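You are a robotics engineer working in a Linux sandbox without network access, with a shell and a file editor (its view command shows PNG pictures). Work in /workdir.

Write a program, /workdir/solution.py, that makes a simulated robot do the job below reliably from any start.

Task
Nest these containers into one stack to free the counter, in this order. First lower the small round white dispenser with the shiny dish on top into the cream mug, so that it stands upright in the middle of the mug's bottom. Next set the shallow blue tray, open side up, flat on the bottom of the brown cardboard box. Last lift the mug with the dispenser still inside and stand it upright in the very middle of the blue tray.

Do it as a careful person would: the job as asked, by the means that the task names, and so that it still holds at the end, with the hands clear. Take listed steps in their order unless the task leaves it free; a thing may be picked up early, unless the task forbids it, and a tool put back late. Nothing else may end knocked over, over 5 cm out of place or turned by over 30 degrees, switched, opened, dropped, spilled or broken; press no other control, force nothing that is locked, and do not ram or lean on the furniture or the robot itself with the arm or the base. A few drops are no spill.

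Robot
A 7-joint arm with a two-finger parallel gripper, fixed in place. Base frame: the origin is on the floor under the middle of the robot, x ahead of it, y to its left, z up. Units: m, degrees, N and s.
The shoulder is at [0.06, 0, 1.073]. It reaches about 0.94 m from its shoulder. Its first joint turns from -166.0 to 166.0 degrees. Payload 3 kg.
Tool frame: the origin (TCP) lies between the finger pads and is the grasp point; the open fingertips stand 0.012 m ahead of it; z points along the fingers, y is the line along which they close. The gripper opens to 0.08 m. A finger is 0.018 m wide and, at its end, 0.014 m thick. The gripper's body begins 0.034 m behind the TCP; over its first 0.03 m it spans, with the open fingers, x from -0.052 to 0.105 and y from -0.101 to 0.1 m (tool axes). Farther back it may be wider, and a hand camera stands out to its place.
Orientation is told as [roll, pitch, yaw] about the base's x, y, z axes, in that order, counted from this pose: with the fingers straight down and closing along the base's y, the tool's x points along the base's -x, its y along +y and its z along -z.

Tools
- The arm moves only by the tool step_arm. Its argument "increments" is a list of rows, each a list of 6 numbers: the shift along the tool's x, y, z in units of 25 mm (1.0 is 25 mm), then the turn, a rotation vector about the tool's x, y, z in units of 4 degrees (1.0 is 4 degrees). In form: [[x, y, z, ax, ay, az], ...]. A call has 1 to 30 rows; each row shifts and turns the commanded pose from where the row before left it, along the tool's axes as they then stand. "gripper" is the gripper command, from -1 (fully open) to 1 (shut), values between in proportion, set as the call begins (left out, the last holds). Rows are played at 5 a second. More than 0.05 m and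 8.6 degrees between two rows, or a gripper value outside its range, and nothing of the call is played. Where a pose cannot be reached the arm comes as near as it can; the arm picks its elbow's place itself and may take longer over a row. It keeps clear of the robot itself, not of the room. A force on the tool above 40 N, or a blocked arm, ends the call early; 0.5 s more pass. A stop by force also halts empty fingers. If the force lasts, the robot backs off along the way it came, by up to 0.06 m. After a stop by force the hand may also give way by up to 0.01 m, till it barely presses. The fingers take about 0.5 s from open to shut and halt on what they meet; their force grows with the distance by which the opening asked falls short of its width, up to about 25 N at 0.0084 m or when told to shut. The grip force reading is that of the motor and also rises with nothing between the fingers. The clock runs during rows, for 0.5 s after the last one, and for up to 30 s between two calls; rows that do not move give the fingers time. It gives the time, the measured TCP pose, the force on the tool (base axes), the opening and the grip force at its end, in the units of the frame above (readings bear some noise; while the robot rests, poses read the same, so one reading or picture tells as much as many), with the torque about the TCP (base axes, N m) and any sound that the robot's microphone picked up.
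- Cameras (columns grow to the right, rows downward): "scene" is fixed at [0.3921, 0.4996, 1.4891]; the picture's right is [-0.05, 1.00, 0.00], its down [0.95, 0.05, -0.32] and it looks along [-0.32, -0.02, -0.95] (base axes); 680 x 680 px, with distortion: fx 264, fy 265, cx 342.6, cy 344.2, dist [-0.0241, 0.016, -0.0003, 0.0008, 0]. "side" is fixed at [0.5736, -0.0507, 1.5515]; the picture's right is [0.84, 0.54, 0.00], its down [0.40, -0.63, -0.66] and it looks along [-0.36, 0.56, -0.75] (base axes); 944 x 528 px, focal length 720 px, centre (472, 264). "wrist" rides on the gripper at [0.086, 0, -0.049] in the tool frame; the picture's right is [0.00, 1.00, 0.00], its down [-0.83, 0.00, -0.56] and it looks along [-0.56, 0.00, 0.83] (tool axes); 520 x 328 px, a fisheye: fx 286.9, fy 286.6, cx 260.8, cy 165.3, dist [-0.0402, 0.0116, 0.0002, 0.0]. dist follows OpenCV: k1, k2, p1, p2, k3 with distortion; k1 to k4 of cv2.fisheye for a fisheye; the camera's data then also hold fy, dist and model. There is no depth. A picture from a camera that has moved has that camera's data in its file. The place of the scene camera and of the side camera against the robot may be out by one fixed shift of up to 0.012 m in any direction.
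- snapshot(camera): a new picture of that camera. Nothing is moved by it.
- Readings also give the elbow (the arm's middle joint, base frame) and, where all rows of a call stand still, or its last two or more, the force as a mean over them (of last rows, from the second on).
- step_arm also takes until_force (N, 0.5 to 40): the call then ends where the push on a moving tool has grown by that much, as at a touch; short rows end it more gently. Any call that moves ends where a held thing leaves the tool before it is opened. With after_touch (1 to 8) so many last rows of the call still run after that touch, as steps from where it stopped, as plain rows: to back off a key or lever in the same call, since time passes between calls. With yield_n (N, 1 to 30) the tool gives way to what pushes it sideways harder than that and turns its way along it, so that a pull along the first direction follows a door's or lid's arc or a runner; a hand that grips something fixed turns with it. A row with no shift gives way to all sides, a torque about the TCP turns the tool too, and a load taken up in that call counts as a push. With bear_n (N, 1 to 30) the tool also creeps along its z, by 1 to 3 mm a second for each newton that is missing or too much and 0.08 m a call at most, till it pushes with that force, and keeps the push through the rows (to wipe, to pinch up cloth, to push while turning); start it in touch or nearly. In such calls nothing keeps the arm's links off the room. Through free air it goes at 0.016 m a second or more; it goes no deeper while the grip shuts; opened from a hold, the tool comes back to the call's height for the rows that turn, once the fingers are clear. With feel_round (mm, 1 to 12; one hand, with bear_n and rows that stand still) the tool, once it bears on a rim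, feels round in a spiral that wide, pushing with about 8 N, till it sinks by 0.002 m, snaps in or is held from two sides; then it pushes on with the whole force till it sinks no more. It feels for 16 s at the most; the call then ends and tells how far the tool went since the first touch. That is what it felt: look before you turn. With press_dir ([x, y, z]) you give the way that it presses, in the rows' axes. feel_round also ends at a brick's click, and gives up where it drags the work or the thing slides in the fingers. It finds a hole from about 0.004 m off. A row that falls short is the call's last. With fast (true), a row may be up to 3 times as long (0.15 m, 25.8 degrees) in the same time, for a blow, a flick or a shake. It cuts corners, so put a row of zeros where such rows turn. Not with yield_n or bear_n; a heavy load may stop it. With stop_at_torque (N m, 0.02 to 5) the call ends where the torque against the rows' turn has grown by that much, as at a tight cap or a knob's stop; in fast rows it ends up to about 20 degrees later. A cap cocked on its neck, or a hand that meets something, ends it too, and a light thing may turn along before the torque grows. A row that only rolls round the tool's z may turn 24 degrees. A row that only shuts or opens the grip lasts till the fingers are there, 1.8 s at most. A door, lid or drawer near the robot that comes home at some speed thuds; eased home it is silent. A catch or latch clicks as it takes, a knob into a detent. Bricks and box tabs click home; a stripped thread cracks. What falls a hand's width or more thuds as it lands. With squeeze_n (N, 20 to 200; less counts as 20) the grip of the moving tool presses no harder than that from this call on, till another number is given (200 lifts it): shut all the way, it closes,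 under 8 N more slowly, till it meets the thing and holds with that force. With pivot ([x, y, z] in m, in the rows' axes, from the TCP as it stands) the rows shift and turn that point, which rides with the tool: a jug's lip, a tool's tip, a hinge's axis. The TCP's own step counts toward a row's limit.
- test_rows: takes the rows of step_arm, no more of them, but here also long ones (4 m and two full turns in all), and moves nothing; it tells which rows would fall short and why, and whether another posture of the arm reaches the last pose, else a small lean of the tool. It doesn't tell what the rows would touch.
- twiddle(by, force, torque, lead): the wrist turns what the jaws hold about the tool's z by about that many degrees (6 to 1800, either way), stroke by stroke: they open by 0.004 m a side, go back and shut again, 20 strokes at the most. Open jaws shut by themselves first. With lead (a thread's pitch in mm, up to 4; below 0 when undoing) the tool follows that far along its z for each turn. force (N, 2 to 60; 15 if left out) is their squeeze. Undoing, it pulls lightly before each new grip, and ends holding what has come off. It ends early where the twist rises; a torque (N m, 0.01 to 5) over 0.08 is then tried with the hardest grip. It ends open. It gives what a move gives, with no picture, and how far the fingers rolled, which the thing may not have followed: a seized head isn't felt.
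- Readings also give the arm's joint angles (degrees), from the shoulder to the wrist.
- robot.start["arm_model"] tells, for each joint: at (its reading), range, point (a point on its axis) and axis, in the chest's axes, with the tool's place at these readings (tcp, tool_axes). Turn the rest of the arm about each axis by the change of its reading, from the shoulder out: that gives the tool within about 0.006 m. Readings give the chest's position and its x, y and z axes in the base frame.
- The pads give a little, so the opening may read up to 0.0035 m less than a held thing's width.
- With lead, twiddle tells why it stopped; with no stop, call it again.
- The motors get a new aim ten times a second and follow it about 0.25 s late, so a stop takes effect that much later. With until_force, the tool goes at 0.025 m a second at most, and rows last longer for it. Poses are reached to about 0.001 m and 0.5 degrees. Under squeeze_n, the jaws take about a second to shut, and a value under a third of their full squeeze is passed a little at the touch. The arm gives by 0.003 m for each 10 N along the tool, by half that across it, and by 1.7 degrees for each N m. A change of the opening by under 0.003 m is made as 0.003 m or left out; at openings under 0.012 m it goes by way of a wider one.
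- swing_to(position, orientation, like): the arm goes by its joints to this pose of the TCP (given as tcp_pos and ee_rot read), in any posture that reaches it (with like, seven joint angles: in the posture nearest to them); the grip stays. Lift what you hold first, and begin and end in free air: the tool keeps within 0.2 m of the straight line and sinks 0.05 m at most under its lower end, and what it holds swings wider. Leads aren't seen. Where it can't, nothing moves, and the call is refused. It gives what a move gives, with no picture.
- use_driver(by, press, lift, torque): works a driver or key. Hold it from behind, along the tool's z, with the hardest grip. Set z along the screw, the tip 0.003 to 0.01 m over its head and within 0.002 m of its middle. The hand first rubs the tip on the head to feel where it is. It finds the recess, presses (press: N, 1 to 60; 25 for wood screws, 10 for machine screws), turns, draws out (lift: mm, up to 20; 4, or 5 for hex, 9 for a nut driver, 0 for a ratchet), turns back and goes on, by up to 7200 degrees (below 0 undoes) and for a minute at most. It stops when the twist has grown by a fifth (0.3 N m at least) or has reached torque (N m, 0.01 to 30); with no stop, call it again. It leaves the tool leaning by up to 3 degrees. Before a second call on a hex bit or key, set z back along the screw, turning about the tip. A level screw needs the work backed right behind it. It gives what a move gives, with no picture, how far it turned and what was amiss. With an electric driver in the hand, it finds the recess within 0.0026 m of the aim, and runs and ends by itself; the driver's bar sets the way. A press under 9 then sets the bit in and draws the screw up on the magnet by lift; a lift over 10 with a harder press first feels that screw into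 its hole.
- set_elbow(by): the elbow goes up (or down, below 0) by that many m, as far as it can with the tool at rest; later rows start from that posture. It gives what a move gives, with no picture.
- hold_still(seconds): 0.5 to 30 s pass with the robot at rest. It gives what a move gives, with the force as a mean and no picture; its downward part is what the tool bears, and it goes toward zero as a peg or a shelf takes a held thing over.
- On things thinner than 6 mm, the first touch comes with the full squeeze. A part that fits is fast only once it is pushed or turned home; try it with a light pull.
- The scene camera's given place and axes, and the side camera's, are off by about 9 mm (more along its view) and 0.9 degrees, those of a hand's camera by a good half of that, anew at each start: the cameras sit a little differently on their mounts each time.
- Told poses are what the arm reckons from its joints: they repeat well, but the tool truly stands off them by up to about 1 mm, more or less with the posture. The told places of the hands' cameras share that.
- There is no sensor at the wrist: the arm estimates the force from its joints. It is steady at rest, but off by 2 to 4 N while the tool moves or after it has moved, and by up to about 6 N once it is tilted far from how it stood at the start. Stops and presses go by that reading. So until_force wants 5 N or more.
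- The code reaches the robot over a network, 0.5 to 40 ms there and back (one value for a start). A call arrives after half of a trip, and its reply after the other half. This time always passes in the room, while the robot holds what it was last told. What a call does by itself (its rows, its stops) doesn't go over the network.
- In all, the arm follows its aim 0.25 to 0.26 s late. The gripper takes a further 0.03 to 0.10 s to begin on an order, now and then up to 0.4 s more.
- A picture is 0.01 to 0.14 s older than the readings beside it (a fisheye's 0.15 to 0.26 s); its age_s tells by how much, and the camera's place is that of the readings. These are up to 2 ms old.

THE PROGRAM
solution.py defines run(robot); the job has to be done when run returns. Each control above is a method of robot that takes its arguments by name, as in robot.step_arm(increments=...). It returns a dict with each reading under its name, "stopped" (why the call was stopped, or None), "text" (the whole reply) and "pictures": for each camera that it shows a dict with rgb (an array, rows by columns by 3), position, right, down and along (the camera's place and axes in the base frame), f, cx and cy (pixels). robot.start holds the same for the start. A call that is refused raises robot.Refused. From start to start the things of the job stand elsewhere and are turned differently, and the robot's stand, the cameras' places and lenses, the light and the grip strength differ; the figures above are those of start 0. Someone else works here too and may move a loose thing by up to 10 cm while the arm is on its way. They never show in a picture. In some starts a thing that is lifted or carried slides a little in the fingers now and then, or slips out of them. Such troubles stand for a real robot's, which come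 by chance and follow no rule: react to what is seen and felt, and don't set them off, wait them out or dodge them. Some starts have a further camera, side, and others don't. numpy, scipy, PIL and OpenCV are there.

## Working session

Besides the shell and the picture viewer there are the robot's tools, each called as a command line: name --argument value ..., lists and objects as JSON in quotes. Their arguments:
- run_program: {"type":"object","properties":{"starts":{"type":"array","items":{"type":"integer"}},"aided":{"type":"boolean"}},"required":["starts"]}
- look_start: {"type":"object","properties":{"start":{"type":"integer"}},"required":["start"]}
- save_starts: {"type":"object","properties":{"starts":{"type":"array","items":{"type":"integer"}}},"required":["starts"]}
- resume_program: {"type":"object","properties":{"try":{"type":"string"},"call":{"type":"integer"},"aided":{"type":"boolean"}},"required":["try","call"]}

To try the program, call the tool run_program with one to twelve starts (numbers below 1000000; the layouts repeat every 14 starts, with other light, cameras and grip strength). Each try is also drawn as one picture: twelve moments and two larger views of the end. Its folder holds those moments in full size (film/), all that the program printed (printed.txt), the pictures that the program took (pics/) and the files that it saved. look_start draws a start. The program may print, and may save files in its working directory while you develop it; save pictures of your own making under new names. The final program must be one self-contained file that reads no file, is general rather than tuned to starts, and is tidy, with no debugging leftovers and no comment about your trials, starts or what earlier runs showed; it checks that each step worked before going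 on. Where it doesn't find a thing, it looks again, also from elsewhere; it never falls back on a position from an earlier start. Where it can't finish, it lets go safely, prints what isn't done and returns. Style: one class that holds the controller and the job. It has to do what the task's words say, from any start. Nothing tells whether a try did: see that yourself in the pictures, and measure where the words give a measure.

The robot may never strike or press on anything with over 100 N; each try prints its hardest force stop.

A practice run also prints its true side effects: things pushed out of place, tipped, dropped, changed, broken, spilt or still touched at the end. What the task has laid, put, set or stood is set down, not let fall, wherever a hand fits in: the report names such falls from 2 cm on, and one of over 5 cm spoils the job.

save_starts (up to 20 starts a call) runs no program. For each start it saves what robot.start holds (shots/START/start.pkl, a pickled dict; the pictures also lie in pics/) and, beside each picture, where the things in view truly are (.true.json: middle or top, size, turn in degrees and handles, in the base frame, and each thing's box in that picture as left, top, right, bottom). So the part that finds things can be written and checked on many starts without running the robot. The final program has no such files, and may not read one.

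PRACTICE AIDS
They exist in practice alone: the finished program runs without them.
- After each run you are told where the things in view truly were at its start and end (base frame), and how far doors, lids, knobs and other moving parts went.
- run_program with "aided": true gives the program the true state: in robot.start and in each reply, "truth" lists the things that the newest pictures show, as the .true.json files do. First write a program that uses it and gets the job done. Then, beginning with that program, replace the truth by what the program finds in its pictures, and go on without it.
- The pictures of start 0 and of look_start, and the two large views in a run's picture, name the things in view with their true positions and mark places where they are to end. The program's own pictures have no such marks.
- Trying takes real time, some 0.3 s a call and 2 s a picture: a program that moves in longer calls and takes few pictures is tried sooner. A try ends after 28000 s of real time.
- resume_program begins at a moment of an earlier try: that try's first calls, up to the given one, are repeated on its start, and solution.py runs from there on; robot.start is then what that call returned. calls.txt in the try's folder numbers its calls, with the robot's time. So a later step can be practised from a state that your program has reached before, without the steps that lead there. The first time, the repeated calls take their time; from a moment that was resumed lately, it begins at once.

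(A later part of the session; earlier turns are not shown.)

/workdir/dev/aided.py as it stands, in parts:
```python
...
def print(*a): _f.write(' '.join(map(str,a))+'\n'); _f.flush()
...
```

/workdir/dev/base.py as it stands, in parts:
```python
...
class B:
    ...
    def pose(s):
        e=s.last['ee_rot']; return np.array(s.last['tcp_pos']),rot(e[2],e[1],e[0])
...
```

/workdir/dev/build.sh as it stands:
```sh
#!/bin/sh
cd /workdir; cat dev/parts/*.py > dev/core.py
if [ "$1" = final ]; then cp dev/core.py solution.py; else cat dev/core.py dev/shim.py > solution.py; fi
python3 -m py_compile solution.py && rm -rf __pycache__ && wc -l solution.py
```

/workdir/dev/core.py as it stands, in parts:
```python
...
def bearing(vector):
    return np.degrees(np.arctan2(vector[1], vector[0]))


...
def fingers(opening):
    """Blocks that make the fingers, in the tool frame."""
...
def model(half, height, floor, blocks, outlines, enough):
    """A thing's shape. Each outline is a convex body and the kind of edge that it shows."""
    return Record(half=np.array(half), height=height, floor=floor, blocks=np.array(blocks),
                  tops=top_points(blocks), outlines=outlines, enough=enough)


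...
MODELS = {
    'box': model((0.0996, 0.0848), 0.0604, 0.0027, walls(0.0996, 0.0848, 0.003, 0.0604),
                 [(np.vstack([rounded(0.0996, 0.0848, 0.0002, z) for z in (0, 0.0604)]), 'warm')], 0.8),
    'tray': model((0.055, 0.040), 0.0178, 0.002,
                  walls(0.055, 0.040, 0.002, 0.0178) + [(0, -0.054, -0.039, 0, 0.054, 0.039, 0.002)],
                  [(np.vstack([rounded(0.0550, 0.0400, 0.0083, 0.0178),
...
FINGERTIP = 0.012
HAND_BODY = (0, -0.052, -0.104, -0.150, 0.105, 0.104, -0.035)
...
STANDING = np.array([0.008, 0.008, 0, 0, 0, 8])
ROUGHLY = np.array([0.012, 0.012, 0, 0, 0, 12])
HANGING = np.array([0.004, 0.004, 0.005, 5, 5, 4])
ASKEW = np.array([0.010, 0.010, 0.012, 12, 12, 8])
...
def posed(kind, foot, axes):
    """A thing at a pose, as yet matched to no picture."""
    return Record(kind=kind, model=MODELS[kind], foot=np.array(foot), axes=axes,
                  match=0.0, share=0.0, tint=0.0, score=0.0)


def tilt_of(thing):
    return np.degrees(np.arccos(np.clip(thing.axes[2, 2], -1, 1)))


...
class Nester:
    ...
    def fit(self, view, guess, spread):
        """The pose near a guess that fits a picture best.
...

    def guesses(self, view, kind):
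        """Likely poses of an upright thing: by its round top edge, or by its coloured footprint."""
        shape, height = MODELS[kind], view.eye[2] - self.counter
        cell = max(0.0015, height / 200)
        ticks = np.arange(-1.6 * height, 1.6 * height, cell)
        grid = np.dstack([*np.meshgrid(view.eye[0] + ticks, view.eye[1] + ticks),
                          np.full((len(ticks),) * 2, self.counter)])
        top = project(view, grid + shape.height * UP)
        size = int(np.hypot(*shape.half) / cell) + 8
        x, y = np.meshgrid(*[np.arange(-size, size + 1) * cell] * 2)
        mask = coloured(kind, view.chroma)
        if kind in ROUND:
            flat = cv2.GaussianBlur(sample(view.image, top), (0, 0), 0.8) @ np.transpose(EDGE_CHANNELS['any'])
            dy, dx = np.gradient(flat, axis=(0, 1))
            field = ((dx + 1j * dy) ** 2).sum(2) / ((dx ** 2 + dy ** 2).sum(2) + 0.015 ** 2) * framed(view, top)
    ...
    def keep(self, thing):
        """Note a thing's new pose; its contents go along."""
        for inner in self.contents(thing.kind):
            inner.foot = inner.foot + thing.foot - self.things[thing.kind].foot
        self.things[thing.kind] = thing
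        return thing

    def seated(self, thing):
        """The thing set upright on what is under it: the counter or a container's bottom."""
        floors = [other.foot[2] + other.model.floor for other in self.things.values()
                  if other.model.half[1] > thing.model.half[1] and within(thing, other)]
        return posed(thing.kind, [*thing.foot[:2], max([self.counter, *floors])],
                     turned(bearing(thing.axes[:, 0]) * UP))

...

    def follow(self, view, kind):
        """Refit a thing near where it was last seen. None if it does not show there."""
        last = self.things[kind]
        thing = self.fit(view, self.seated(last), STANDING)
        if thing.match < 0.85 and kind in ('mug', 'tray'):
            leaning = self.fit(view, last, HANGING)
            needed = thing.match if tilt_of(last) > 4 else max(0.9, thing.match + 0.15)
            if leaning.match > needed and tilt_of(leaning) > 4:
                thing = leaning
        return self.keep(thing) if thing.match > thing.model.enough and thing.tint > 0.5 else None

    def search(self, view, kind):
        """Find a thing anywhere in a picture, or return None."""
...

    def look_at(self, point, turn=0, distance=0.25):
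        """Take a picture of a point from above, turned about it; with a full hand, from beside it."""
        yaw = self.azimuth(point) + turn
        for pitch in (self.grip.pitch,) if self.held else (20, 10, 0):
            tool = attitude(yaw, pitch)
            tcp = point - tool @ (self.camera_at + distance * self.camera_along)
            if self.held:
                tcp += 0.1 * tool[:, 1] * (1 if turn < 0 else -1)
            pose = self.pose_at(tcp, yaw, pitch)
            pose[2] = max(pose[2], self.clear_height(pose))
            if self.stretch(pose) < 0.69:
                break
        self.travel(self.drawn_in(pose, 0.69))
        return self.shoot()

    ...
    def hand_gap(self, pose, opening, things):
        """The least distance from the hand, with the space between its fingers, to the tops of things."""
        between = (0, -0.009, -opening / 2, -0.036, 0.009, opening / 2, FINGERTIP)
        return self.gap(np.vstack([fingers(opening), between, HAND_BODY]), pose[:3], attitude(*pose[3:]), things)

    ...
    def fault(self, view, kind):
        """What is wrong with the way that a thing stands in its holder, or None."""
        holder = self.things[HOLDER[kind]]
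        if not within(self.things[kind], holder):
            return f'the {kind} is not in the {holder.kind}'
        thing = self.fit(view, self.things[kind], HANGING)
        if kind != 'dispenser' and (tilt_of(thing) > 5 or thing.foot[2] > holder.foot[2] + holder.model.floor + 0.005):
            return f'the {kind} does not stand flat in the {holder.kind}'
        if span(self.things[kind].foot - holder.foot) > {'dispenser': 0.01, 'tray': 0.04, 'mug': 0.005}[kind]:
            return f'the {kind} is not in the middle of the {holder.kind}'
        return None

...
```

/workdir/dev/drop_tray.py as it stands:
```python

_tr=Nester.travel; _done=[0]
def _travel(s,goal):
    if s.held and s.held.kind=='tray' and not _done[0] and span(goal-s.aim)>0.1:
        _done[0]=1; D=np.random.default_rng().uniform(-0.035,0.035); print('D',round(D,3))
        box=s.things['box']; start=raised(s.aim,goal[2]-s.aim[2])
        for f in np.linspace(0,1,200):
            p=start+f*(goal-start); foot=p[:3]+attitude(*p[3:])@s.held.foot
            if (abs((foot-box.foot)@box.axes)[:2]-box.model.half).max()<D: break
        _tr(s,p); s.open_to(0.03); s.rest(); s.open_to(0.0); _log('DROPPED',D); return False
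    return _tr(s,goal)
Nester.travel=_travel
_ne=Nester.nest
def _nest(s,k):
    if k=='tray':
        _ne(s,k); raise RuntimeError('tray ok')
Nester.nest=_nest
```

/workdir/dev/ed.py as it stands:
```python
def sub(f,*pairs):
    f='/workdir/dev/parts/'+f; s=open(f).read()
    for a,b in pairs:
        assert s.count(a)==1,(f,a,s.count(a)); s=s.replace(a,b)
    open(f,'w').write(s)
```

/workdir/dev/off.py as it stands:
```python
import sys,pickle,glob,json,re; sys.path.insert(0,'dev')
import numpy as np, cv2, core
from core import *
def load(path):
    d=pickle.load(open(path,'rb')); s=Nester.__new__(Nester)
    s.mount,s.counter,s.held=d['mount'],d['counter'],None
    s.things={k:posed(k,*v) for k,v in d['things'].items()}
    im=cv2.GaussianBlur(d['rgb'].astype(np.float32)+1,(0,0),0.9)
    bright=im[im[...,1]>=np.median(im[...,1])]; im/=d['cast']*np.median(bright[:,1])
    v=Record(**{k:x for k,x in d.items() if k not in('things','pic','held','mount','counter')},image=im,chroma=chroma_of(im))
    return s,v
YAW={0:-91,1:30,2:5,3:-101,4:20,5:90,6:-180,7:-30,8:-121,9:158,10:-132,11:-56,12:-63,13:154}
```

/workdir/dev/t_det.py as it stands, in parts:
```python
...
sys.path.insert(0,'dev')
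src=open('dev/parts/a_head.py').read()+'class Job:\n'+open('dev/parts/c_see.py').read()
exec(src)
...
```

```bash
cd /workdir && for s in 0 1 3 4 7; do echo == $s; awk '/DROPPED/{f=1} f' runs/028_start$s/log.txt | grep -E '^(FAULT|GRIP|PICK|LIFT|SET)|MOVE' | cut -c1-165 | head -9; done; python3 - <<'E'
import pickle,cv2,numpy as np,re
ims=[]
for s in (0,1,3,7):
    t=open(f'/workdir/runs/028_start{s}/log.txt').read().split('DROPPED')[1]
    n=int(re.search(r'#(\d+)',t).group(1))
    ims.append(pickle.load(open(f'/workdir/runs/028_start{s}/v{n:02d}.pkl','rb'))['rgb'])
cv2.imwrite('/workdir/dev/tmp.png',np.vstack([np.hstack(ims[0:2]),np.hstack(ims[2:4])])[...,::-1])
E
```

```text
== 0
SET False
FAULT tray the tray is not in the middle of the box off [-21.6  33.8   2.7] tray [548.  506.  752.8] yaw 7.7 tilt 1.2 m1.00 s1.00 c1.00
GRIP tray [-0.035   0.039   0.0178] 0.005 0 0 0 [0.5081 0.5399 0.778  7.54   0.     0.    ]
   MOVE FAILED [0.509  0.5398 0.7907 7.5328 0.2    0.2   ] [ 0.5077  0.5411  0.8223  7.5    -0.2    -0.2   ] stopped in row 6: the force on the tool changed by as mu
PICK tray False
FAULT tray the tray is not in the middle of the box off [-21.9  34.1   2.7] tray [548.3 507.1 752.8] yaw 7.5 tilt 0.4 m1.00 s1.00 c1.00
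GRIP tray [-0.035   0.039   0.0178] 0.005 0 0 0 [0.5085 0.5411 0.778  7.41   0.     0.    ]
   MOVE FAILED [ 0.5079  0.5418  0.791   7.2973 -0.5    -0.3   ] [0.509  0.5417 0.8222 7.4    0.     0.3   ] stopped in row 6: the force on the tool changed by as mu
PICK tray False
== 1
SET False
FAULT tray the tray is not in the box off [-58.7 157.7  -0. ] tray [510.4 631.8 751.7] yaw 36.0 tilt 5.4 m0.92 s0.94 c1.00
GRIP tray [-0.035   0.039   0.0178] 0.007 0 0 -12 [  0.4592   0.6449   0.7732  34.6608   0.     -12.    ]
PICK tray False
FAULT tray the tray is not in the box off [-56.8 157.5   0. ] tray [511.4 631.2 753.1] yaw 35.4 tilt 4.4 m0.92 s0.98 c1.00
GRIP tray [-0.035   0.039   0.0178] 0.007 0 0 -12 [  0.4611   0.6449   0.7732  34.4115   0.     -12.    ]
PICK tray False
FAULT tray the tray is not in the box off [-56.9 157.3   0. ] tray [511.3 630.7 753.5] yaw 35.4 tilt 4.5 m0.96 s0.98 c1.00
GRIP tray [-0.035   0.039   0.0178] 0.007 0 0 -12 [  0.4611   0.6447   0.7732  34.3715   0.     -12.    ]
== 3
SET False
FAULT tray the tray is not in the middle of the box off [-40.5  13.9   2.7] tray [569.9 524.1 753.9] yaw 0.7 tilt 1.2 m0.99 s0.73 c0.99
GRIP tray [-0.     -0.039   0.0178] 0.005 180 0 0 [  0.5709   0.4851   0.7773 180.5419   0.       0.    ]
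PICK tray True
LIFT True
SET True
FAULT tray None off [-0.7  0.6  2.7] tray [610.1 510.1 754.2] yaw 0.1 tilt 0.2 m1.00 s1.00 c1.00
== 4
SET False
FAULT tray the tray is not in the box off [-97.5 126.9   0. ] tray [506.2 635.5 750. ] yaw -0.0 tilt 2.3 m0.99 s0.80 c1.00
GRIP tray [-0.054   0.      0.0178] 0.007 90 0 -6 [ 0.4515  0.6351  0.7735 89.9404  0.     -6.    ]
PICK tray False
FAULT tray the tray is not in the box off [-105.7  200.9    0. ] tray [497.9 708.7 750.6] yaw 0.3 tilt 0.4 m1.00 s1.00 c1.00
GRIP tray [-0.054   0.      0.0178] 0.007 90 0 -12 [  0.4428   0.7083   0.7734  90.3707   0.     -12.    ]
PICK tray True
LIFT True
SET True
== 7
SET False
FAULT tray the tray does not stand flat in the box off [-69.9  32.3  19.9] tray [450.2 560.3 770.9] yaw 30.0 tilt 1.4 m0.98 s0.83 c1.00
GRIP tray [-0.     -0.039   0.0178] 0.007 360 0 0 [ 0.4696  0.5263  0.7918 30.0178 -1.1353  0.8663]
PICK tray False
FAULT tray the tray is not in the middle of the box off [-64.7  23.3   2.7] tray [455.1 551.7 753. ] yaw 30.2 tilt 1.8 m0.79 s0.91 c1.00
GRIP tray [0.054  0.     0.0178] 0.005 90 0 0 [  0.5023   0.5792   0.7773 120.2411   0.       0.    ]
PICK tray False
FAULT tray the tray is not in the middle of the box off [-66.9  25.3   2.7] tray [452.9 553.6 751. ] yaw 30.6 tilt 1.5 m0.78 s0.91 c1.00
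GRIP tray [ 0.035  -0.039   0.0178] 0.005 360 0 0 [ 0.5032  0.5383  0.7773 30.7366  0.      0.    ]
```

View /workdir/dev/tmp.png

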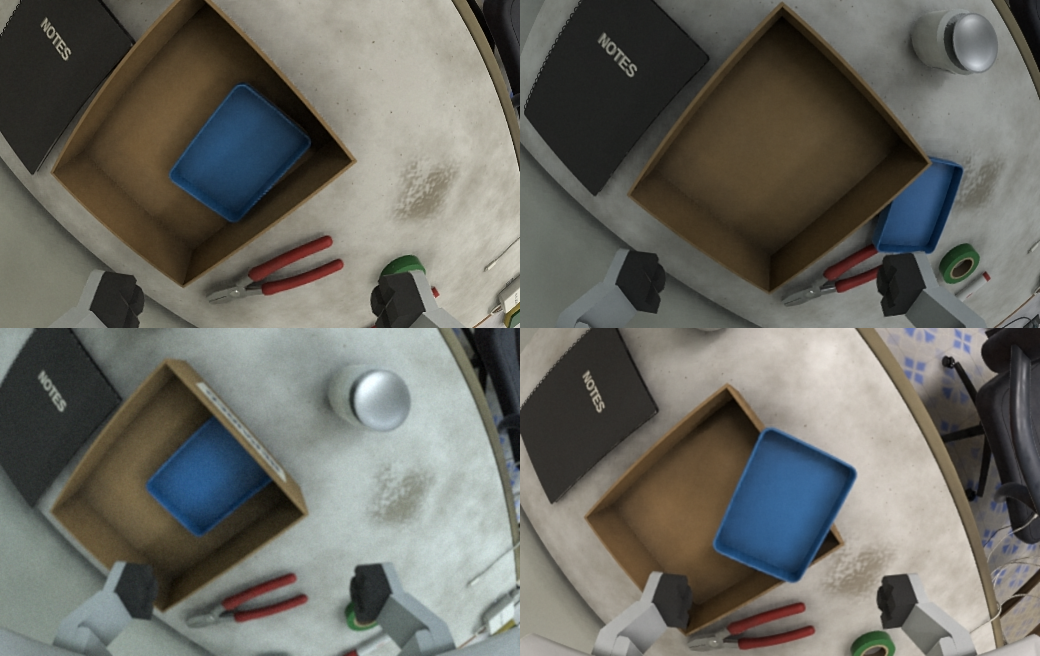

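```bash
cd /workdir && awk '/DROPPED/{f=1} f' runs/028_start7/log.txt | grep -v '^      d' | cut -c1-130 | head -24; echo; awk '/DROPPED/{f=1} f' runs/028_start1/log.txt | grep -v '^      d' | cut -c1-130 | sed -n '3,60p' | grep -v 'follow box' | head -36
```

```text
DROPPED -0.021667941813322843
SET False
#11 t65 [444.3 552.8 950.4  55.   20.1   0. ] w 0.0799
   follow box [520.1 528.7 749.8] yaw 1.2 tilt 0.0 m0.91 s0.76 c0.86
   search box box [520.1 528.7 749.8] yaw 1.2 tilt 0.0 m0.91 s0.76 c0.86
   follow FAIL tray [445.9 547.6 752.5] yaw 30.4 tilt 0.0 m0.64 s0.93 c1.00
   search tray None
#12 t70 [ 447.1  529.4 1047.7  100.4   19.9    0. ] w 0.0799
   follow box [520.2 528.3 749.8] yaw 1.1 tilt 0.0 m0.81 s1.00 c0.75
   search box None
   follow FAIL tray [436.4 554.4 752.5] yaw 30.3 tilt 0.0 m0.67 s0.88 c1.00
   search tray tray [450.3 560.6 769.6] yaw 30.0 tilt 1.4 m1.00 s0.83 c1.00
   follow FAIL tray [452.5 563.8 752.5] yaw 31.4 tilt 0.0 m0.67 s0.79 c1.00
FAULT tray the tray does not stand flat in the box off [-69.9  32.3  19.9] tray [450.2 560.3 770.9] yaw 30.0 tilt 1.4 m0.98 s0.83 
GRIP tray [-0.     -0.039   0.0178] 0.007 360 0 0 [ 0.4696  0.5263  0.7918 30.0178 -1.1353  0.8663]
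#13 t79 [469.1 525.6 851.2  30.   -1.1   0.9] w 0.02
   follow FAIL tray [459.5 556.8 752.5] yaw 29.8 tilt 0.0 m0.52 s0.76 c1.00
PICK tray False
#14 t84 [451.4 562.8 950.3  55.1  20.   -0.1] w 0.0797
   follow box [520.3 528.7 749.8] yaw 1.2 tilt 0.0 m0.91 s0.76 c0.88
   search box box [520.3 528.7 749.8] yaw 1.1 tilt 0.0 m0.91 s0.77 c0.87
   follow tray [455.6 552.  752.5] yaw 30.2 tilt 0.0 m0.80 s0.91 c1.00
   search tray None
FAULT tray the tray is not in the middle of the box off [-64.7  23.3   2.7] tray [455.1 551.7 753. ] yaw 30.2 tilt 1.8 m0.79 s0.91

#11 t72 [550.  457.1 944.2  43.4  10.1   0. ] w 0.0799
#12 t74 [496.3 561.7 943.8  52.5  10.1   0. ] w 0.0799
   follow FAIL tray [521.4 582.1 750.5] yaw 37.7 tilt 0.0 m0.04 s0.86 c0.41
   search tray tray [510.7 631.9 750.5] yaw 34.7 tilt 0.0 m0.91 s0.94 c0.99
   follow tray [510.7 631.9 750.5] yaw 34.7 tilt 0.0 m0.91 s0.94 c0.99
FAULT tray the tray is not in the box off [-58.7 157.7  -0. ] tray [510.4 631.8 751.7] yaw 36.0 tilt 5.4 m0.92 s0.94 c1.00
GRIP tray [-0.035   0.039   0.0178] 0.007 0 0 -12 [  0.4592   0.6449   0.7732  34.6608   0.     -12.    ]
#13 t81 [458.3 644.6 832.9  34.7   0.  -11.9] w 0.0202
   follow FAIL tray [504.8 624.2 750.5] yaw 33.5 tilt 0.0 m0.70 s0.88 c1.00
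PICK tray False
#14 t86 [550.1 455.7 944.1  43.   10.1   0. ] w 0.0799
#15 t89 [478.6 587.2 936.8  54.7  -0.1   0.1] w 0.0799
   follow tray [512.6 631.6 750.5] yaw 34.4 tilt 0.0 m0.88 s0.99 c0.99
FAULT tray the tray is not in the box off [-56.8 157.5   0. ] tray [511.4 631.2 753.1] yaw 35.4 tilt 4.4 m0.92 s0.98 c1.00
GRIP tray [-0.035   0.039   0.0178] 0.007 0 0 -12 [  0.4611   0.6449   0.7732  34.4115   0.     -12.    ]
#16 t94 [460.5 644.9 832.9  34.5   0.2 -11.9] w 0.0198
   follow FAIL tray [504.8 624.  750.5] yaw 33.6 tilt 0.0 m0.69 s0.86 c1.00
PICK tray False
#17 t100 [549.9 455.6 944.1  43.1  10.    0.2] w 0.0799
#18 t103 [480.8 586.6 936.7  54.6   0.1   0.2] w 0.0799
   follow tray [512.6 631.4 750.5] yaw 34.4 tilt 0.0 m0.85 s0.98 c1.00
   search tray tray [512.7 631.4 750.5] yaw 34.3 tilt 0.0 m0.88 s0.98 c1.00
FAULT tray the tray is not in the box off [-56.9 157.3   0. ] tray [511.3 630.7 753.5] yaw 35.4 tilt 4.5 m0.96 s0.98 c1.00
GRIP tray [-0.035   0.039   0.0178] 0.007 0 0 -12 [  0.4611   0.6447   0.7732  34.3715   0.     -12.    ]
#19 t109 [460.9 643.7 832.9  34.5   0.1 -12. ] w 0.0194
   follow FAIL tray [504.6 624.1 750.5] yaw 33.4 tilt 0.0 m0.68 s0.83 c1.00
PICK tray False
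#20 t114 [550.2 455.6 943.5  42.9  10.1  -0.1] w 0.0799
#21 t118 [480.6 586.1 936.3  54.7   0.3   0.1] w 0.0799
   follow tray [512.5 631.5 750.5] yaw 34.5 tilt 0.0 m0.84 s0.98 c0.99
   search tray tray [504.7 625.  756.9] yaw 33.7 tilt 7.2 m1.00 s0.94 c1.00
FAULT tray the tray is not in the box off [-64.6 150.6   6.5] tray [504.7 625.  757. ] yaw 33.7 tilt 7.3 m1.00 s0.94 c1.00
GRIP tray [0.0175 0.039  0.0178] 0.007 0 0 -12 [  0.4946   0.6663   0.7819  33.7102  -7.1875 -11.6318]
#22 t124 [487.9 661.5 841.1  33.9  -7.  -11.5] w 0.0202
   follow tray [504.8 625.2 757.4] yaw 33.7 tilt 7.1 m1.00 s1.00 c1.00
#23 t127 [493.5 665.2 796.1  33.5  -7.3 -12.5] w 0.0202
```

```bash
cd /workdir && cat > dev/t_perch.py <<'E'
from off import *
def show(t): return '%s yaw %.0f tilt %.1f m%.2f sc%.2f s%.2f c%.2f'%(np.round(t.foot*1000),bearing(t.axes[:,0]),tilt_of(t),t.match,t.score,t.share,t.tint)
for n in (11,12,14):
    s,v=load('runs/028_start7/v%02d.pkl'%n)
    for g in s.guesses(v,'tray')[:1]:
        g=s.seated(g)
        for rise in (0,0.02,0.04,0.06):
            st=posed('tray',g.foot+rise*(v.eye-g.foot)/(v.eye-g.foot)[2],g.axes)
            print(n,rise,show(s.fit(v,st,ASKEW)))
E
sh dev/build.sh; python3 dev/t_perch.py
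```

```text
1120 solution.pyTraceback (most recent call last):
  File "/workdir/dev/t_perch.py", line 5, in <module>
    for g in s.guesses(v,'tray')[:1]:
             ~~~~~~~~~^^^^^^^^^^
  File "/workdir/dev/core.py", line 527, in guesses
    best = scores.max(2) * (np.linalg.norm((grid - self.shoulder)[..., :2], axis=2) < 1.05)
                                                   ^^^^^^^^^^^^^
AttributeError: 'Nester' object has no attribute 'shoulder'
```

```bash
cd /workdir && sed -i "s/s.mount,s.counter,s.held=d\['mount'\],d\['counter'\],None/s.mount,s.counter,s.held=d['mount'],d['counter'],None; s.shoulder=np.array([0.06,0,1.073])/" dev/off.py && python3 dev/t_perch.py
```

```text
11 0 [483. 584. 742.] yaw 119 tilt 5.2 m0.63 sc0.56 s0.71 c1.00
11 0.02 [468. 579. 771.] yaw 120 tilt 1.0 m0.45 sc0.42 s0.86 c0.73
11 0.04 [461. 576. 786.] yaw 120 tilt 0.7 m0.46 sc0.42 s0.93 c0.67
11 0.06 [457. 566. 801.] yaw 120 tilt 3.8 m0.23 sc0.27 s0.96 c0.44
12 0 [463. 581. 747.] yaw 117 tilt 19.8 m0.70 sc0.63 s0.69 c1.00
12 0.02 [456. 580. 770.] yaw 120 tilt 4.4 m0.45 sc0.45 s0.87 c0.68
12 0.04 [452. 575. 794.] yaw 120 tilt 2.3 m0.45 sc0.43 s1.00 c0.67
12 0.06 [448. 570. 814.] yaw 120 tilt 3.0 m0.48 sc0.44 s1.00 c0.63
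14 0 [481. 581. 741.] yaw 119 tilt 5.2 m0.62 sc0.56 s0.72 c1.00
14 0.02 [467. 578. 771.] yaw 120 tilt 0.9 m0.46 sc0.43 s0.87 c0.73
14 0.04 [460. 575. 787.] yaw 120 tilt 1.5 m0.46 sc0.44 s0.94 c0.68
14 0.06 [466. 549. 802.] yaw 120 tilt 1.0 m0.42 sc0.38 s0.97 c0.64
```

```bash
cd /workdir && python3 - <<'E'
import sys
sys.path.insert(0,'dev')
from ed import sub
sub('c_see.py',
('''    def guesses(self, view, kind):
        """Likely poses of an upright thing: by its round top edge, or by its coloured footprint."""
        shape, height = MODELS[kind], view.eye[2] - self.counter
''','''    def guesses(self, view, kind, rise=0.0):
        """Likely poses of an upright thing so high over the counter: by its round top, or its coloured footprint."""
        shape, height = MODELS[kind], view.eye[2] - self.counter - rise
'''),
("np.full((len(ticks),) * 2, self.counter)])","np.full((len(ticks),) * 2, self.counter + rise)])"))
s=open('dev/parts/d_find.py').read()
i=s.index('    def follow('); j=s.index('    def look_at(')
s=s[:i]+'''    def perched(self, thing):
        """Whether a thing leans, or lies higher than what it should stand on."""
        return tilt_of(thing) > 4 or thing.foot[2] > self.seated(thing).foot[2] + 0.005

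    def follow(self, view, kind):
        """Refit a thing near where it was last seen. None if it does not show there."""
        last = self.things[kind]
        thing = self.fit(view, self.seated(last), STANDING)
        if kind in ('mug', 'tray') and (thing.match < 0.93 or self.perched(last)):
            free = max((self.fit(view, last, spread) for spread in (HANGING, ASKEW)), key=lambda fit: fit.score)
            needed = thing.match if self.perched(last) else max(0.9, thing.match + 0.07)
            if free.match > needed and self.perched(free):
                thing = free
        return self.keep(thing) if thing.match > thing.model.enough and thing.tint > 0.5 else None

    def search(self, view, kind):
        """Find a thing anywhere in a picture, or return None. The tray may have come to lie on the box's rim."""
        starts = [self.seated(guess) for guess in self.guesses(view, kind)]
        for spread in (ROUGHLY, ASKEW):
            if spread is ASKEW and kind == 'tray':
                starts += self.guesses(view, kind, MODELS['box'].height)
            fits = [self.fit(view, start, spread) for start in starts]
            fits = [thing for thing in fits if thing.match > thing.model.enough + 0.1 and thing.tint > 0.7
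                    and thing.share > (0.45 if spread is ROUGHLY else 0.65)]
            if fits:
                return max(fits, key=lambda thing: thing.score * thing.tint)
        return None

    def spot(self, view, kind):
        """Find a thing in a picture, where it was last seen or elsewhere, and note its pose."""
        near = self.follow(view, kind) if kind in self.things else None
        if near and near.match > near.model.enough + 0.13:
            return near
        far = self.search(view, kind)
        if not far or near and far.match < near.match + 0.05:
            return near
        self.keep(far)
        return self.follow(view, kind) or far

'''+s[j:]
open('dev/parts/d_find.py','w').write(s)
sub('e_job.py',
('''        between = (0, -0.009, -opening / 2, -0.036, 0.009, opening / 2, FINGERTIP)
''','''        swept = (0, -0.009, -opening / 2 - 0.015, -0.036, 0.009, opening / 2 + 0.015, FINGERTIP)
'''),
("fingers(opening), between, HAND_BODY","fingers(opening), swept, HAND_BODY"),
("the hand, with the space between its fingers, to the tops of things","the hand, with the space that its fingers sweep, to the tops of things"),
('''        thing = self.fit(view, self.things[kind], HANGING)
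        if kind != 'dispenser' and (tilt_of(thing) > 5 or thing.foot[2] > holder.foot[2] + holder.model.floor + 0.005):
''','''        if kind != 'dispenser' and self.perched(self.fit(view, self.things[kind], HANGING)):
'''))
E
sh dev/build.sh; awk 'length>120' dev/core.py; cat > dev/t_perch.py <<'E'
from off import *
def show(t): return t and '%s yaw %.0f tilt %.1f m%.2f sc%.2f s%.2f c%.2f'%(np.round(t.foot*1000),bearing(t.axes[:,0]),tilt_of(t),t.match,t.score,t.share,t.tint)
for d,ns in (('7',(11,12,14)),('1',(12,15,18))):
  for n in ns:
    s,v=load('runs/028_start%s/v%02d.pkl'%(d,n))
    print(d,n,show(s.spot(v,'tray')))
E
python3 dev/t_perch.py
cat > dev/t_false.py <<'E'
from off import *
import time
n=bad=0; t0=time.time()
for d in sorted(glob.glob('runs/02[57]_start*'))+sorted(glob.glob('runs/021_start*')):
    cur=None
    for l in open(d+'/log.txt'):
        if l.startswith('#'): cur=int(l.split()[0][1:])
        m=re.match(r'   follow (mug|tray) .* m([\d.]+) ',l)
        if m and float(m.group(2))<0.94:
            s,v=load('%s/v%02d.pkl'%(d,cur)); t=s.follow(v,m.group(1)); n+=1
            if t is None or s.perched(t): bad+=1; print(d,cur,l.strip(),'->',t and (np.round(t.foot*1000),round(tilt_of(t),1),t.match))
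print(n,bad,time.time()-t0)
E
python3 dev/t_false.py
```

```text
1125 solution.py
7 11 [443. 550. 810.] yaw 30 tilt 0.2 m1.00 sc0.91 s1.00 c1.00
7 12 [444. 550. 811.] yaw 30 tilt 0.7 m1.00 sc0.91 s1.00 c1.00
7 14 [444. 550. 810.] yaw 30 tilt 0.2 m1.00 sc0.91 s1.00 c1.00
1 12 [504. 625. 757.] yaw 33 tilt 8.2 m1.00 sc0.90 s0.92 c1.00
1 15 [505. 625. 757.] yaw 34 tilt 7.0 m1.00 sc0.90 s0.94 c1.00
1 18 [505. 625. 757.] yaw 34 tilt 6.6 m1.00 sc0.90 s0.94 c1.00
113 0 24.587242364883423
```

```bash
cd /workdir && sh dev/build.sh; sed -i 's/uniform(-0.035,0.035)/uniform(-0.028,0.012)/' dev/drop_tray.py; cat dev/drop_tray.py >> solution.py
```

```text
1125 solution.py
```

run_program --starts '[7,21,8,9,10,11,12,13]' --aided true

```text
start 7: the program ran to its end; ended at 112 s after 99 calls; force stops 0; side effects: none; picture: runs/029_start7/film.png
truly, at the start (base frame, m): alcohol dispenser middle [0.392, 0.347, 0.784], turned -131.0 degrees; mug middle [0.386, 0.222, 0.797], turned -30.0 degrees; parts tray middle [0.314, 0.6, 0.76], turned 74.0 degrees; box for repaired phones top [0.521, 0.529, 0.752], turned -179.0 degrees; notebook middle [0.6, 0.32, 0.756], turned 85.0 degrees
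truly, at the end (base frame, m): alcohol dispenser middle [0.392, 0.347, 0.784], turned -131.0 degrees; mug middle [0.386, 0.222, 0.797], turned -30.0 degrees; parts tray middle [0.521, 0.529, 0.762], turned 1.0 degrees; box for repaired phones top [0.521, 0.529, 0.752], turned -179.0 degrees; box for repaired phones middle [0.521, 0.529, 0.78], turned -179.0 degrees; pliers middle [0.589, 0.672, 0.758], turned -15.0 degrees; notebook middle [0.6, 0.32, 0.756], turned 85.0 degrees; insulating tape middle [0.47, 0.81, 0.759], turned 0.0 degrees
truly, parts that move: orange cupboard door turns from 0 (shut) to 100 (open) degrees: 0 at the start, 0 to 0 on the way, 0 at the end
D -0.003
Stopped: tray ok.
Not done: the tray into the box.
Not done: the mug into the tray.

start 21: the program ran to its end; ended at 115 s after 101 calls; force stops 0; side effects: none; picture: runs/029_start21/film.png
truly, at the start (base frame, m): alcohol dispenser middle [0.392, 0.347, 0.784], turned -131.0 degrees; mug middle [0.386, 0.222, 0.797], turned -30.0 degrees; parts tray middle [0.314, 0.6, 0.76], turned 74.0 degrees; box for repaired phones top [0.521, 0.529, 0.752], turned -179.0 degrees
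truly, at the end (base frame, m): alcohol dispenser middle [0.392, 0.347, 0.784], turned -131.0 degrees; mug middle [0.386, 0.222, 0.797], turned -30.0 degrees; parts tray middle [0.523, 0.529, 0.762], turned 1.0 degrees; box for repaired phones top [0.521, 0.529, 0.752], turned -179.0 degrees; box for repaired phones middle [0.521, 0.529, 0.78], turned -179.0 degrees; pliers middle [0.589, 0.672, 0.758], turned -15.0 degrees; notebook middle [0.6, 0.32, 0.756], turned 85.0 degrees; insulating tape middle [0.47, 0.81, 0.759], turned 0.0 degrees
truly, parts that move: orange cupboard door turns from 0 (shut) to 100 (open) degrees: 0 at the start, 0 to 0 on the way, 0 at the end
D -0.022
Stopped: tray ok.
Not done: the tray into the box.
Not done: the mug into the tray.

start 8: the program ran to its end; ended at 169 s after 148 calls; force stops 0; side effects: none; picture: runs/029_start8/film.png
truly, at the start (base frame, m): alcohol dispenser middle [0.316, 0.393, 0.784], turned -36.0 degrees; mug middle [0.327, 0.218, 0.797], turned -121.0 degrees; parts tray middle [0.344, 0.587, 0.759], turned 13.0 degrees; box for repaired phones top [0.57, 0.407, 0.752], turned 0.0 degrees
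truly, at the end (base frame, m): alcohol dispenser middle [0.316, 0.393, 0.784], turned -36.0 degrees; mug middle [0.327, 0.218, 0.797], turned -121.0 degrees; parts tray middle [0.571, 0.407, 0.762], turned 0.0 degrees; box for repaired phones top [0.57, 0.407, 0.752], turned 0.0 degrees; box for repaired phones middle [0.57, 0.407, 0.78], turned 0.0 degrees; pliers middle [0.629, 0.569, 0.758], turned -15.0 degrees; notebook middle [0.64, 0.217, 0.756], turned 85.0 degrees; insulating tape middle [0.51, 0.707, 0.759], turned 0.0 degrees
D -0.023
Stopped: tray ok.
Not done: the tray into the box.
Not done: the mug into the tray.

start 9: the program ran to its end; ended at 140 s after 115 calls; force stops 0; side effects: none; picture: runs/029_start9/film.png
truly, at the start (base frame, m): alcohol dispenser middle [0.363, 0.472, 0.784], turned -34.0 degrees; mug middle [0.352, 0.296, 0.797], turned 158.0 degrees; parts tray middle [0.382, 0.572, 0.759], turned -4.0 degrees; box for repaired phones top [0.57, 0.455, 0.752], turned 0.0 degrees
truly, at the end (base frame, m): alcohol dispenser middle [0.363, 0.472, 0.784], turned -34.0 degrees; mug middle [0.352, 0.296, 0.797], turned 158.0 degrees; parts tray middle [0.573, 0.455, 0.762], turned 1.0 degrees; box for repaired phones top [0.57, 0.455, 0.752], turned 0.0 degrees; box for repaired phones middle [0.57, 0.455, 0.78], turned 0.0 degrees; pliers middle [0.629, 0.617, 0.758], turned -15.0 degrees; notebook middle [0.64, 0.265, 0.756], turned 85.0 degrees; insulating tape middle [0.51, 0.755, 0.759], turned 0.0 degrees
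D -0.008
Stopped: tray ok.
Not done: the tray into the box.
Not done: the mug into the tray.

start 10: the program ran to its end; ended at 281 s after 238 calls; force stops 0; side effects: tray tipped; tray was dropped, not set down; tray doesn't lie flat; parts tray was let fall 7 cm into its place; picture: runs/029_start10/film.png
truly, at the start (base frame, m): alcohol dispenser middle [0.361, 0.512, 0.784], turned -60.0 degrees; mug middle [0.362, 0.388, 0.797], turned -132.0 degrees; parts tray middle [0.376, 0.831, 0.76], turned -22.0 degrees; box for repaired phones top [0.548, 0.51, 0.752], turned 0.0 degrees
truly, at the end (base frame, m): alcohol dispenser middle [0.361, 0.512, 0.784], turned -60.0 degrees; mug middle [0.362, 0.388, 0.797], turned -132.0 degrees; parts tray middle [0.525, 0.675, 0.766], turned -23.0 degrees; box for repaired phones top [0.551, 0.505, 0.752], turned 0.0 degrees; box for repaired phones middle [0.551, 0.505, 0.78], turned 0.0 degrees; pliers middle [0.607, 0.672, 0.758], turned -15.0 degrees; insulating tape middle [0.488, 0.81, 0.759], turned 0.0 degrees; marker pen middle [0.528, 0.9, 0.759], turned 0.0 degrees; counter charging plug middle [0.429, 0.925, 0.753], turned -90.0 degrees; cotton bud pot middle [0.78, 0.82, 0.797], turned 0.0 degrees; notebook middle [0.618, 0.32, 0.756], turned 85.0 degrees
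D 0.007
Stopped: the tray is not in the box, and no way is left to take it there.
Not done: the tray into the box.
Not done: the mug into the tray.

start 11: the program ran to its end; ended at 132 s after 109 calls; force stops 0; side effects: none; picture: runs/029_start11/film.png
truly, at the start (base frame, m): alcohol dispenser middle [0.601, 0.003, 0.784], turned 119.0 degrees; mug middle [0.51, -0.073, 0.797], turned -56.0 degrees; parts tray middle [0.835, 0.345, 0.759], turned -113.0 degrees; box for repaired phones top [0.79, -0.016, 0.752], turned -45.0 degrees; notebook middle [0.705, -0.2, 0.756], turned 40.0 degrees
truly, at the end (base frame, m): alcohol dispenser middle [0.601, 0.003, 0.784], turned 119.0 degrees; mug middle [0.51, -0.073, 0.797], turned -56.0 degrees; parts tray middle [0.789, -0.018, 0.762], turned 135.0 degrees; box for repaired phones top [0.79, -0.016, 0.752], turned -45.0 degrees; box for repaired phones middle [0.79, -0.016, 0.78], turned -45.0 degrees; pliers middle [0.946, 0.057, 0.758], turned -60.0 degrees; notebook middle [0.705, -0.2, 0.756], turned 40.0 degrees; cotton bud pot middle [1.096, 0.064, 0.797], turned -45.0 degrees; insulating tape middle [0.959, 0.239, 0.759], turned -45.0 degrees
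D 0.004
Stopped: tray ok.
Not done: the tray into the box.
Not done: the mug into the tray.

start 12: the program ran to its end; ended at 165 s after 154 calls; force stops 0; side effects: none; picture: runs/029_start12/film.png
truly, at the start (base frame, m): alcohol dispenser middle [0.447, 0.439, 0.784], turned -11.0 degrees; mug middle [0.388, 0.302, 0.797], turned -63.0 degrees; parts tray middle [0.42, 0.556, 0.759], turned -7.0 degrees; box for repaired phones top [0.656, 0.56, 0.752], turned 0.0 degrees; box for repaired phones middle [0.656, 0.56, 0.78], turned 0.0 degrees
truly, at the end (base frame, m): alcohol dispenser middle [0.447, 0.439, 0.784], turned -11.0 degrees; mug middle [0.388, 0.302, 0.797], turned -63.0 degrees; parts tray middle [0.657, 0.559, 0.762], turned 177.0 degrees; box for repaired phones top [0.656, 0.56, 0.752], turned 0.0 degrees; box for repaired phones middle [0.656, 0.56, 0.78], turned 0.0 degrees; notebook middle [0.726, 0.37, 0.756], turned 85.0 degrees; pliers middle [0.715, 0.722, 0.758], turned -15.0 degrees; insulating tape middle [0.596, 0.86, 0.759], turned 0.0 degrees
truly, parts that move: orange cupboard door turns from 0 (shut) to 100 (open) degrees: 0 at the start, 0 to 0 on the way, 0 at the end
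D 0.01
Stopped: tray ok.
Not done: the tray into the box.
Not done: the mug into the tray.

start 13: the program ran to its end; ended at 120 s after 100 calls; force stops 0; side effects: none; picture: runs/029_start13/film.png
truly, at the start (base frame, m): alcohol dispenser middle [0.623, 0.101, 0.784], turned 44.0 degrees; mug middle [0.403, -0.063, 0.797], turned 154.0 degrees; parts tray middle [0.749, 0.285, 0.76], turned -162.0 degrees; box for repaired phones top [0.736, -0.015, 0.752], turned -45.0 degrees
truly, at the end (base frame, m): alcohol dispenser middle [0.623, 0.101, 0.784], turned 44.0 degrees; mug middle [0.403, -0.063, 0.797], turned 154.0 degrees; parts tray middle [0.736, -0.017, 0.762], turned 135.0 degrees; box for repaired phones top [0.736, -0.015, 0.752], turned -45.0 degrees; box for repaired phones middle [0.736, -0.015, 0.78], turned -45.0 degrees; pliers middle [0.893, 0.058, 0.758], turned -60.0 degrees; notebook middle [0.651, -0.199, 0.756], turned 40.0 degrees; insulating tape middle [0.906, 0.24, 0.759], turned -45.0 degrees; cotton bud pot middle [1.096, 0.064, 0.797], turned -45.0 degrees
D -0.013
Stopped: tray ok.
Not done: the tray into the box.
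Not done: the mug into the tray.
```

```bash
cd /workdir && awk '/DROPPED/{f=1} f' runs/029_start10/log.txt | grep -E '^(FAULT|GRIP|PICK|LIFT|SET)|MOVE|straddled False' | cut -c1-150 | head -14; python3 - <<'E'
import pickle,cv2,numpy as np,re
t=open('/workdir/runs/029_start10/log.txt').read().split('DROPPED')[1].split('GRIP')
n=int(re.findall(r'#(\d+)',t[0])[-1]); m=int(re.findall(r'#(\d+)',t[-2])[-1])
cv2.imwrite('/workdir/dev/tmp.png',np.hstack([pickle.load(open(f'/workdir/runs/029_start10/v{k:02d}.pkl','rb'))['rgb'] for k in (n,m)])[...,::-1])
E
```

```text
SET False
FAULT tray the tray is not in the box off [-20.2 166.9   8.5] tray [527.8 677.1 758.7] yaw 157.3 tilt 12.9 m1.00 s1.00 c1.00
GRIP tray [-0.0175  0.039   0.0178] 0.007 180 0 12 [  0.5268   0.6394   0.7903 -22.7173  -7.2438   1.3728]
   straddled False [0.5292 0.6314 0.7811] [0.5289, 0.6315, 0.7871] [-0.1, 1.8, 2.9] foot None
PICK tray False
FAULT tray the tray is not in the box off [-20.7 171.3   8.6] tray [527.6 677.2 758.8] yaw 156.8 tilt 10.9 m0.98 s1.00 c1.00
GRIP tray [0.0175 0.039  0.0178] 0.007 0 0 -6 [  0.4946   0.6525   0.7848 156.8653   6.7475   2.413 ]
   straddled False [0.4892 0.6488 0.7758] [0.4887, 0.6488, 0.7852] [-2.2, 2.6, 3.9] foot None
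PICK tray False
FAULT tray the tray is not in the box off [-21.1 170.8   8.4] tray [527.5 677.  758.6] yaw 156.8 tilt 11.0 m0.99 s1.00 c1.00
GRIP tray [0.0175 0.039  0.0178] 0.007 0 0 -6 [  0.4943   0.6524   0.7845 156.7775   6.9865   2.4194]
   straddled False [0.4892 0.6488 0.7754] [0.4888, 0.649, 0.7856] [-0.7, 1.0, 6.0] foot None
PICK tray False
FAULT tray the tray is not in the box off [-21.7 170.2   8.2] tray [527.5 677.1 758.4] yaw 156.7 tilt 11.2 m0.99 s1.00 c1.00
```

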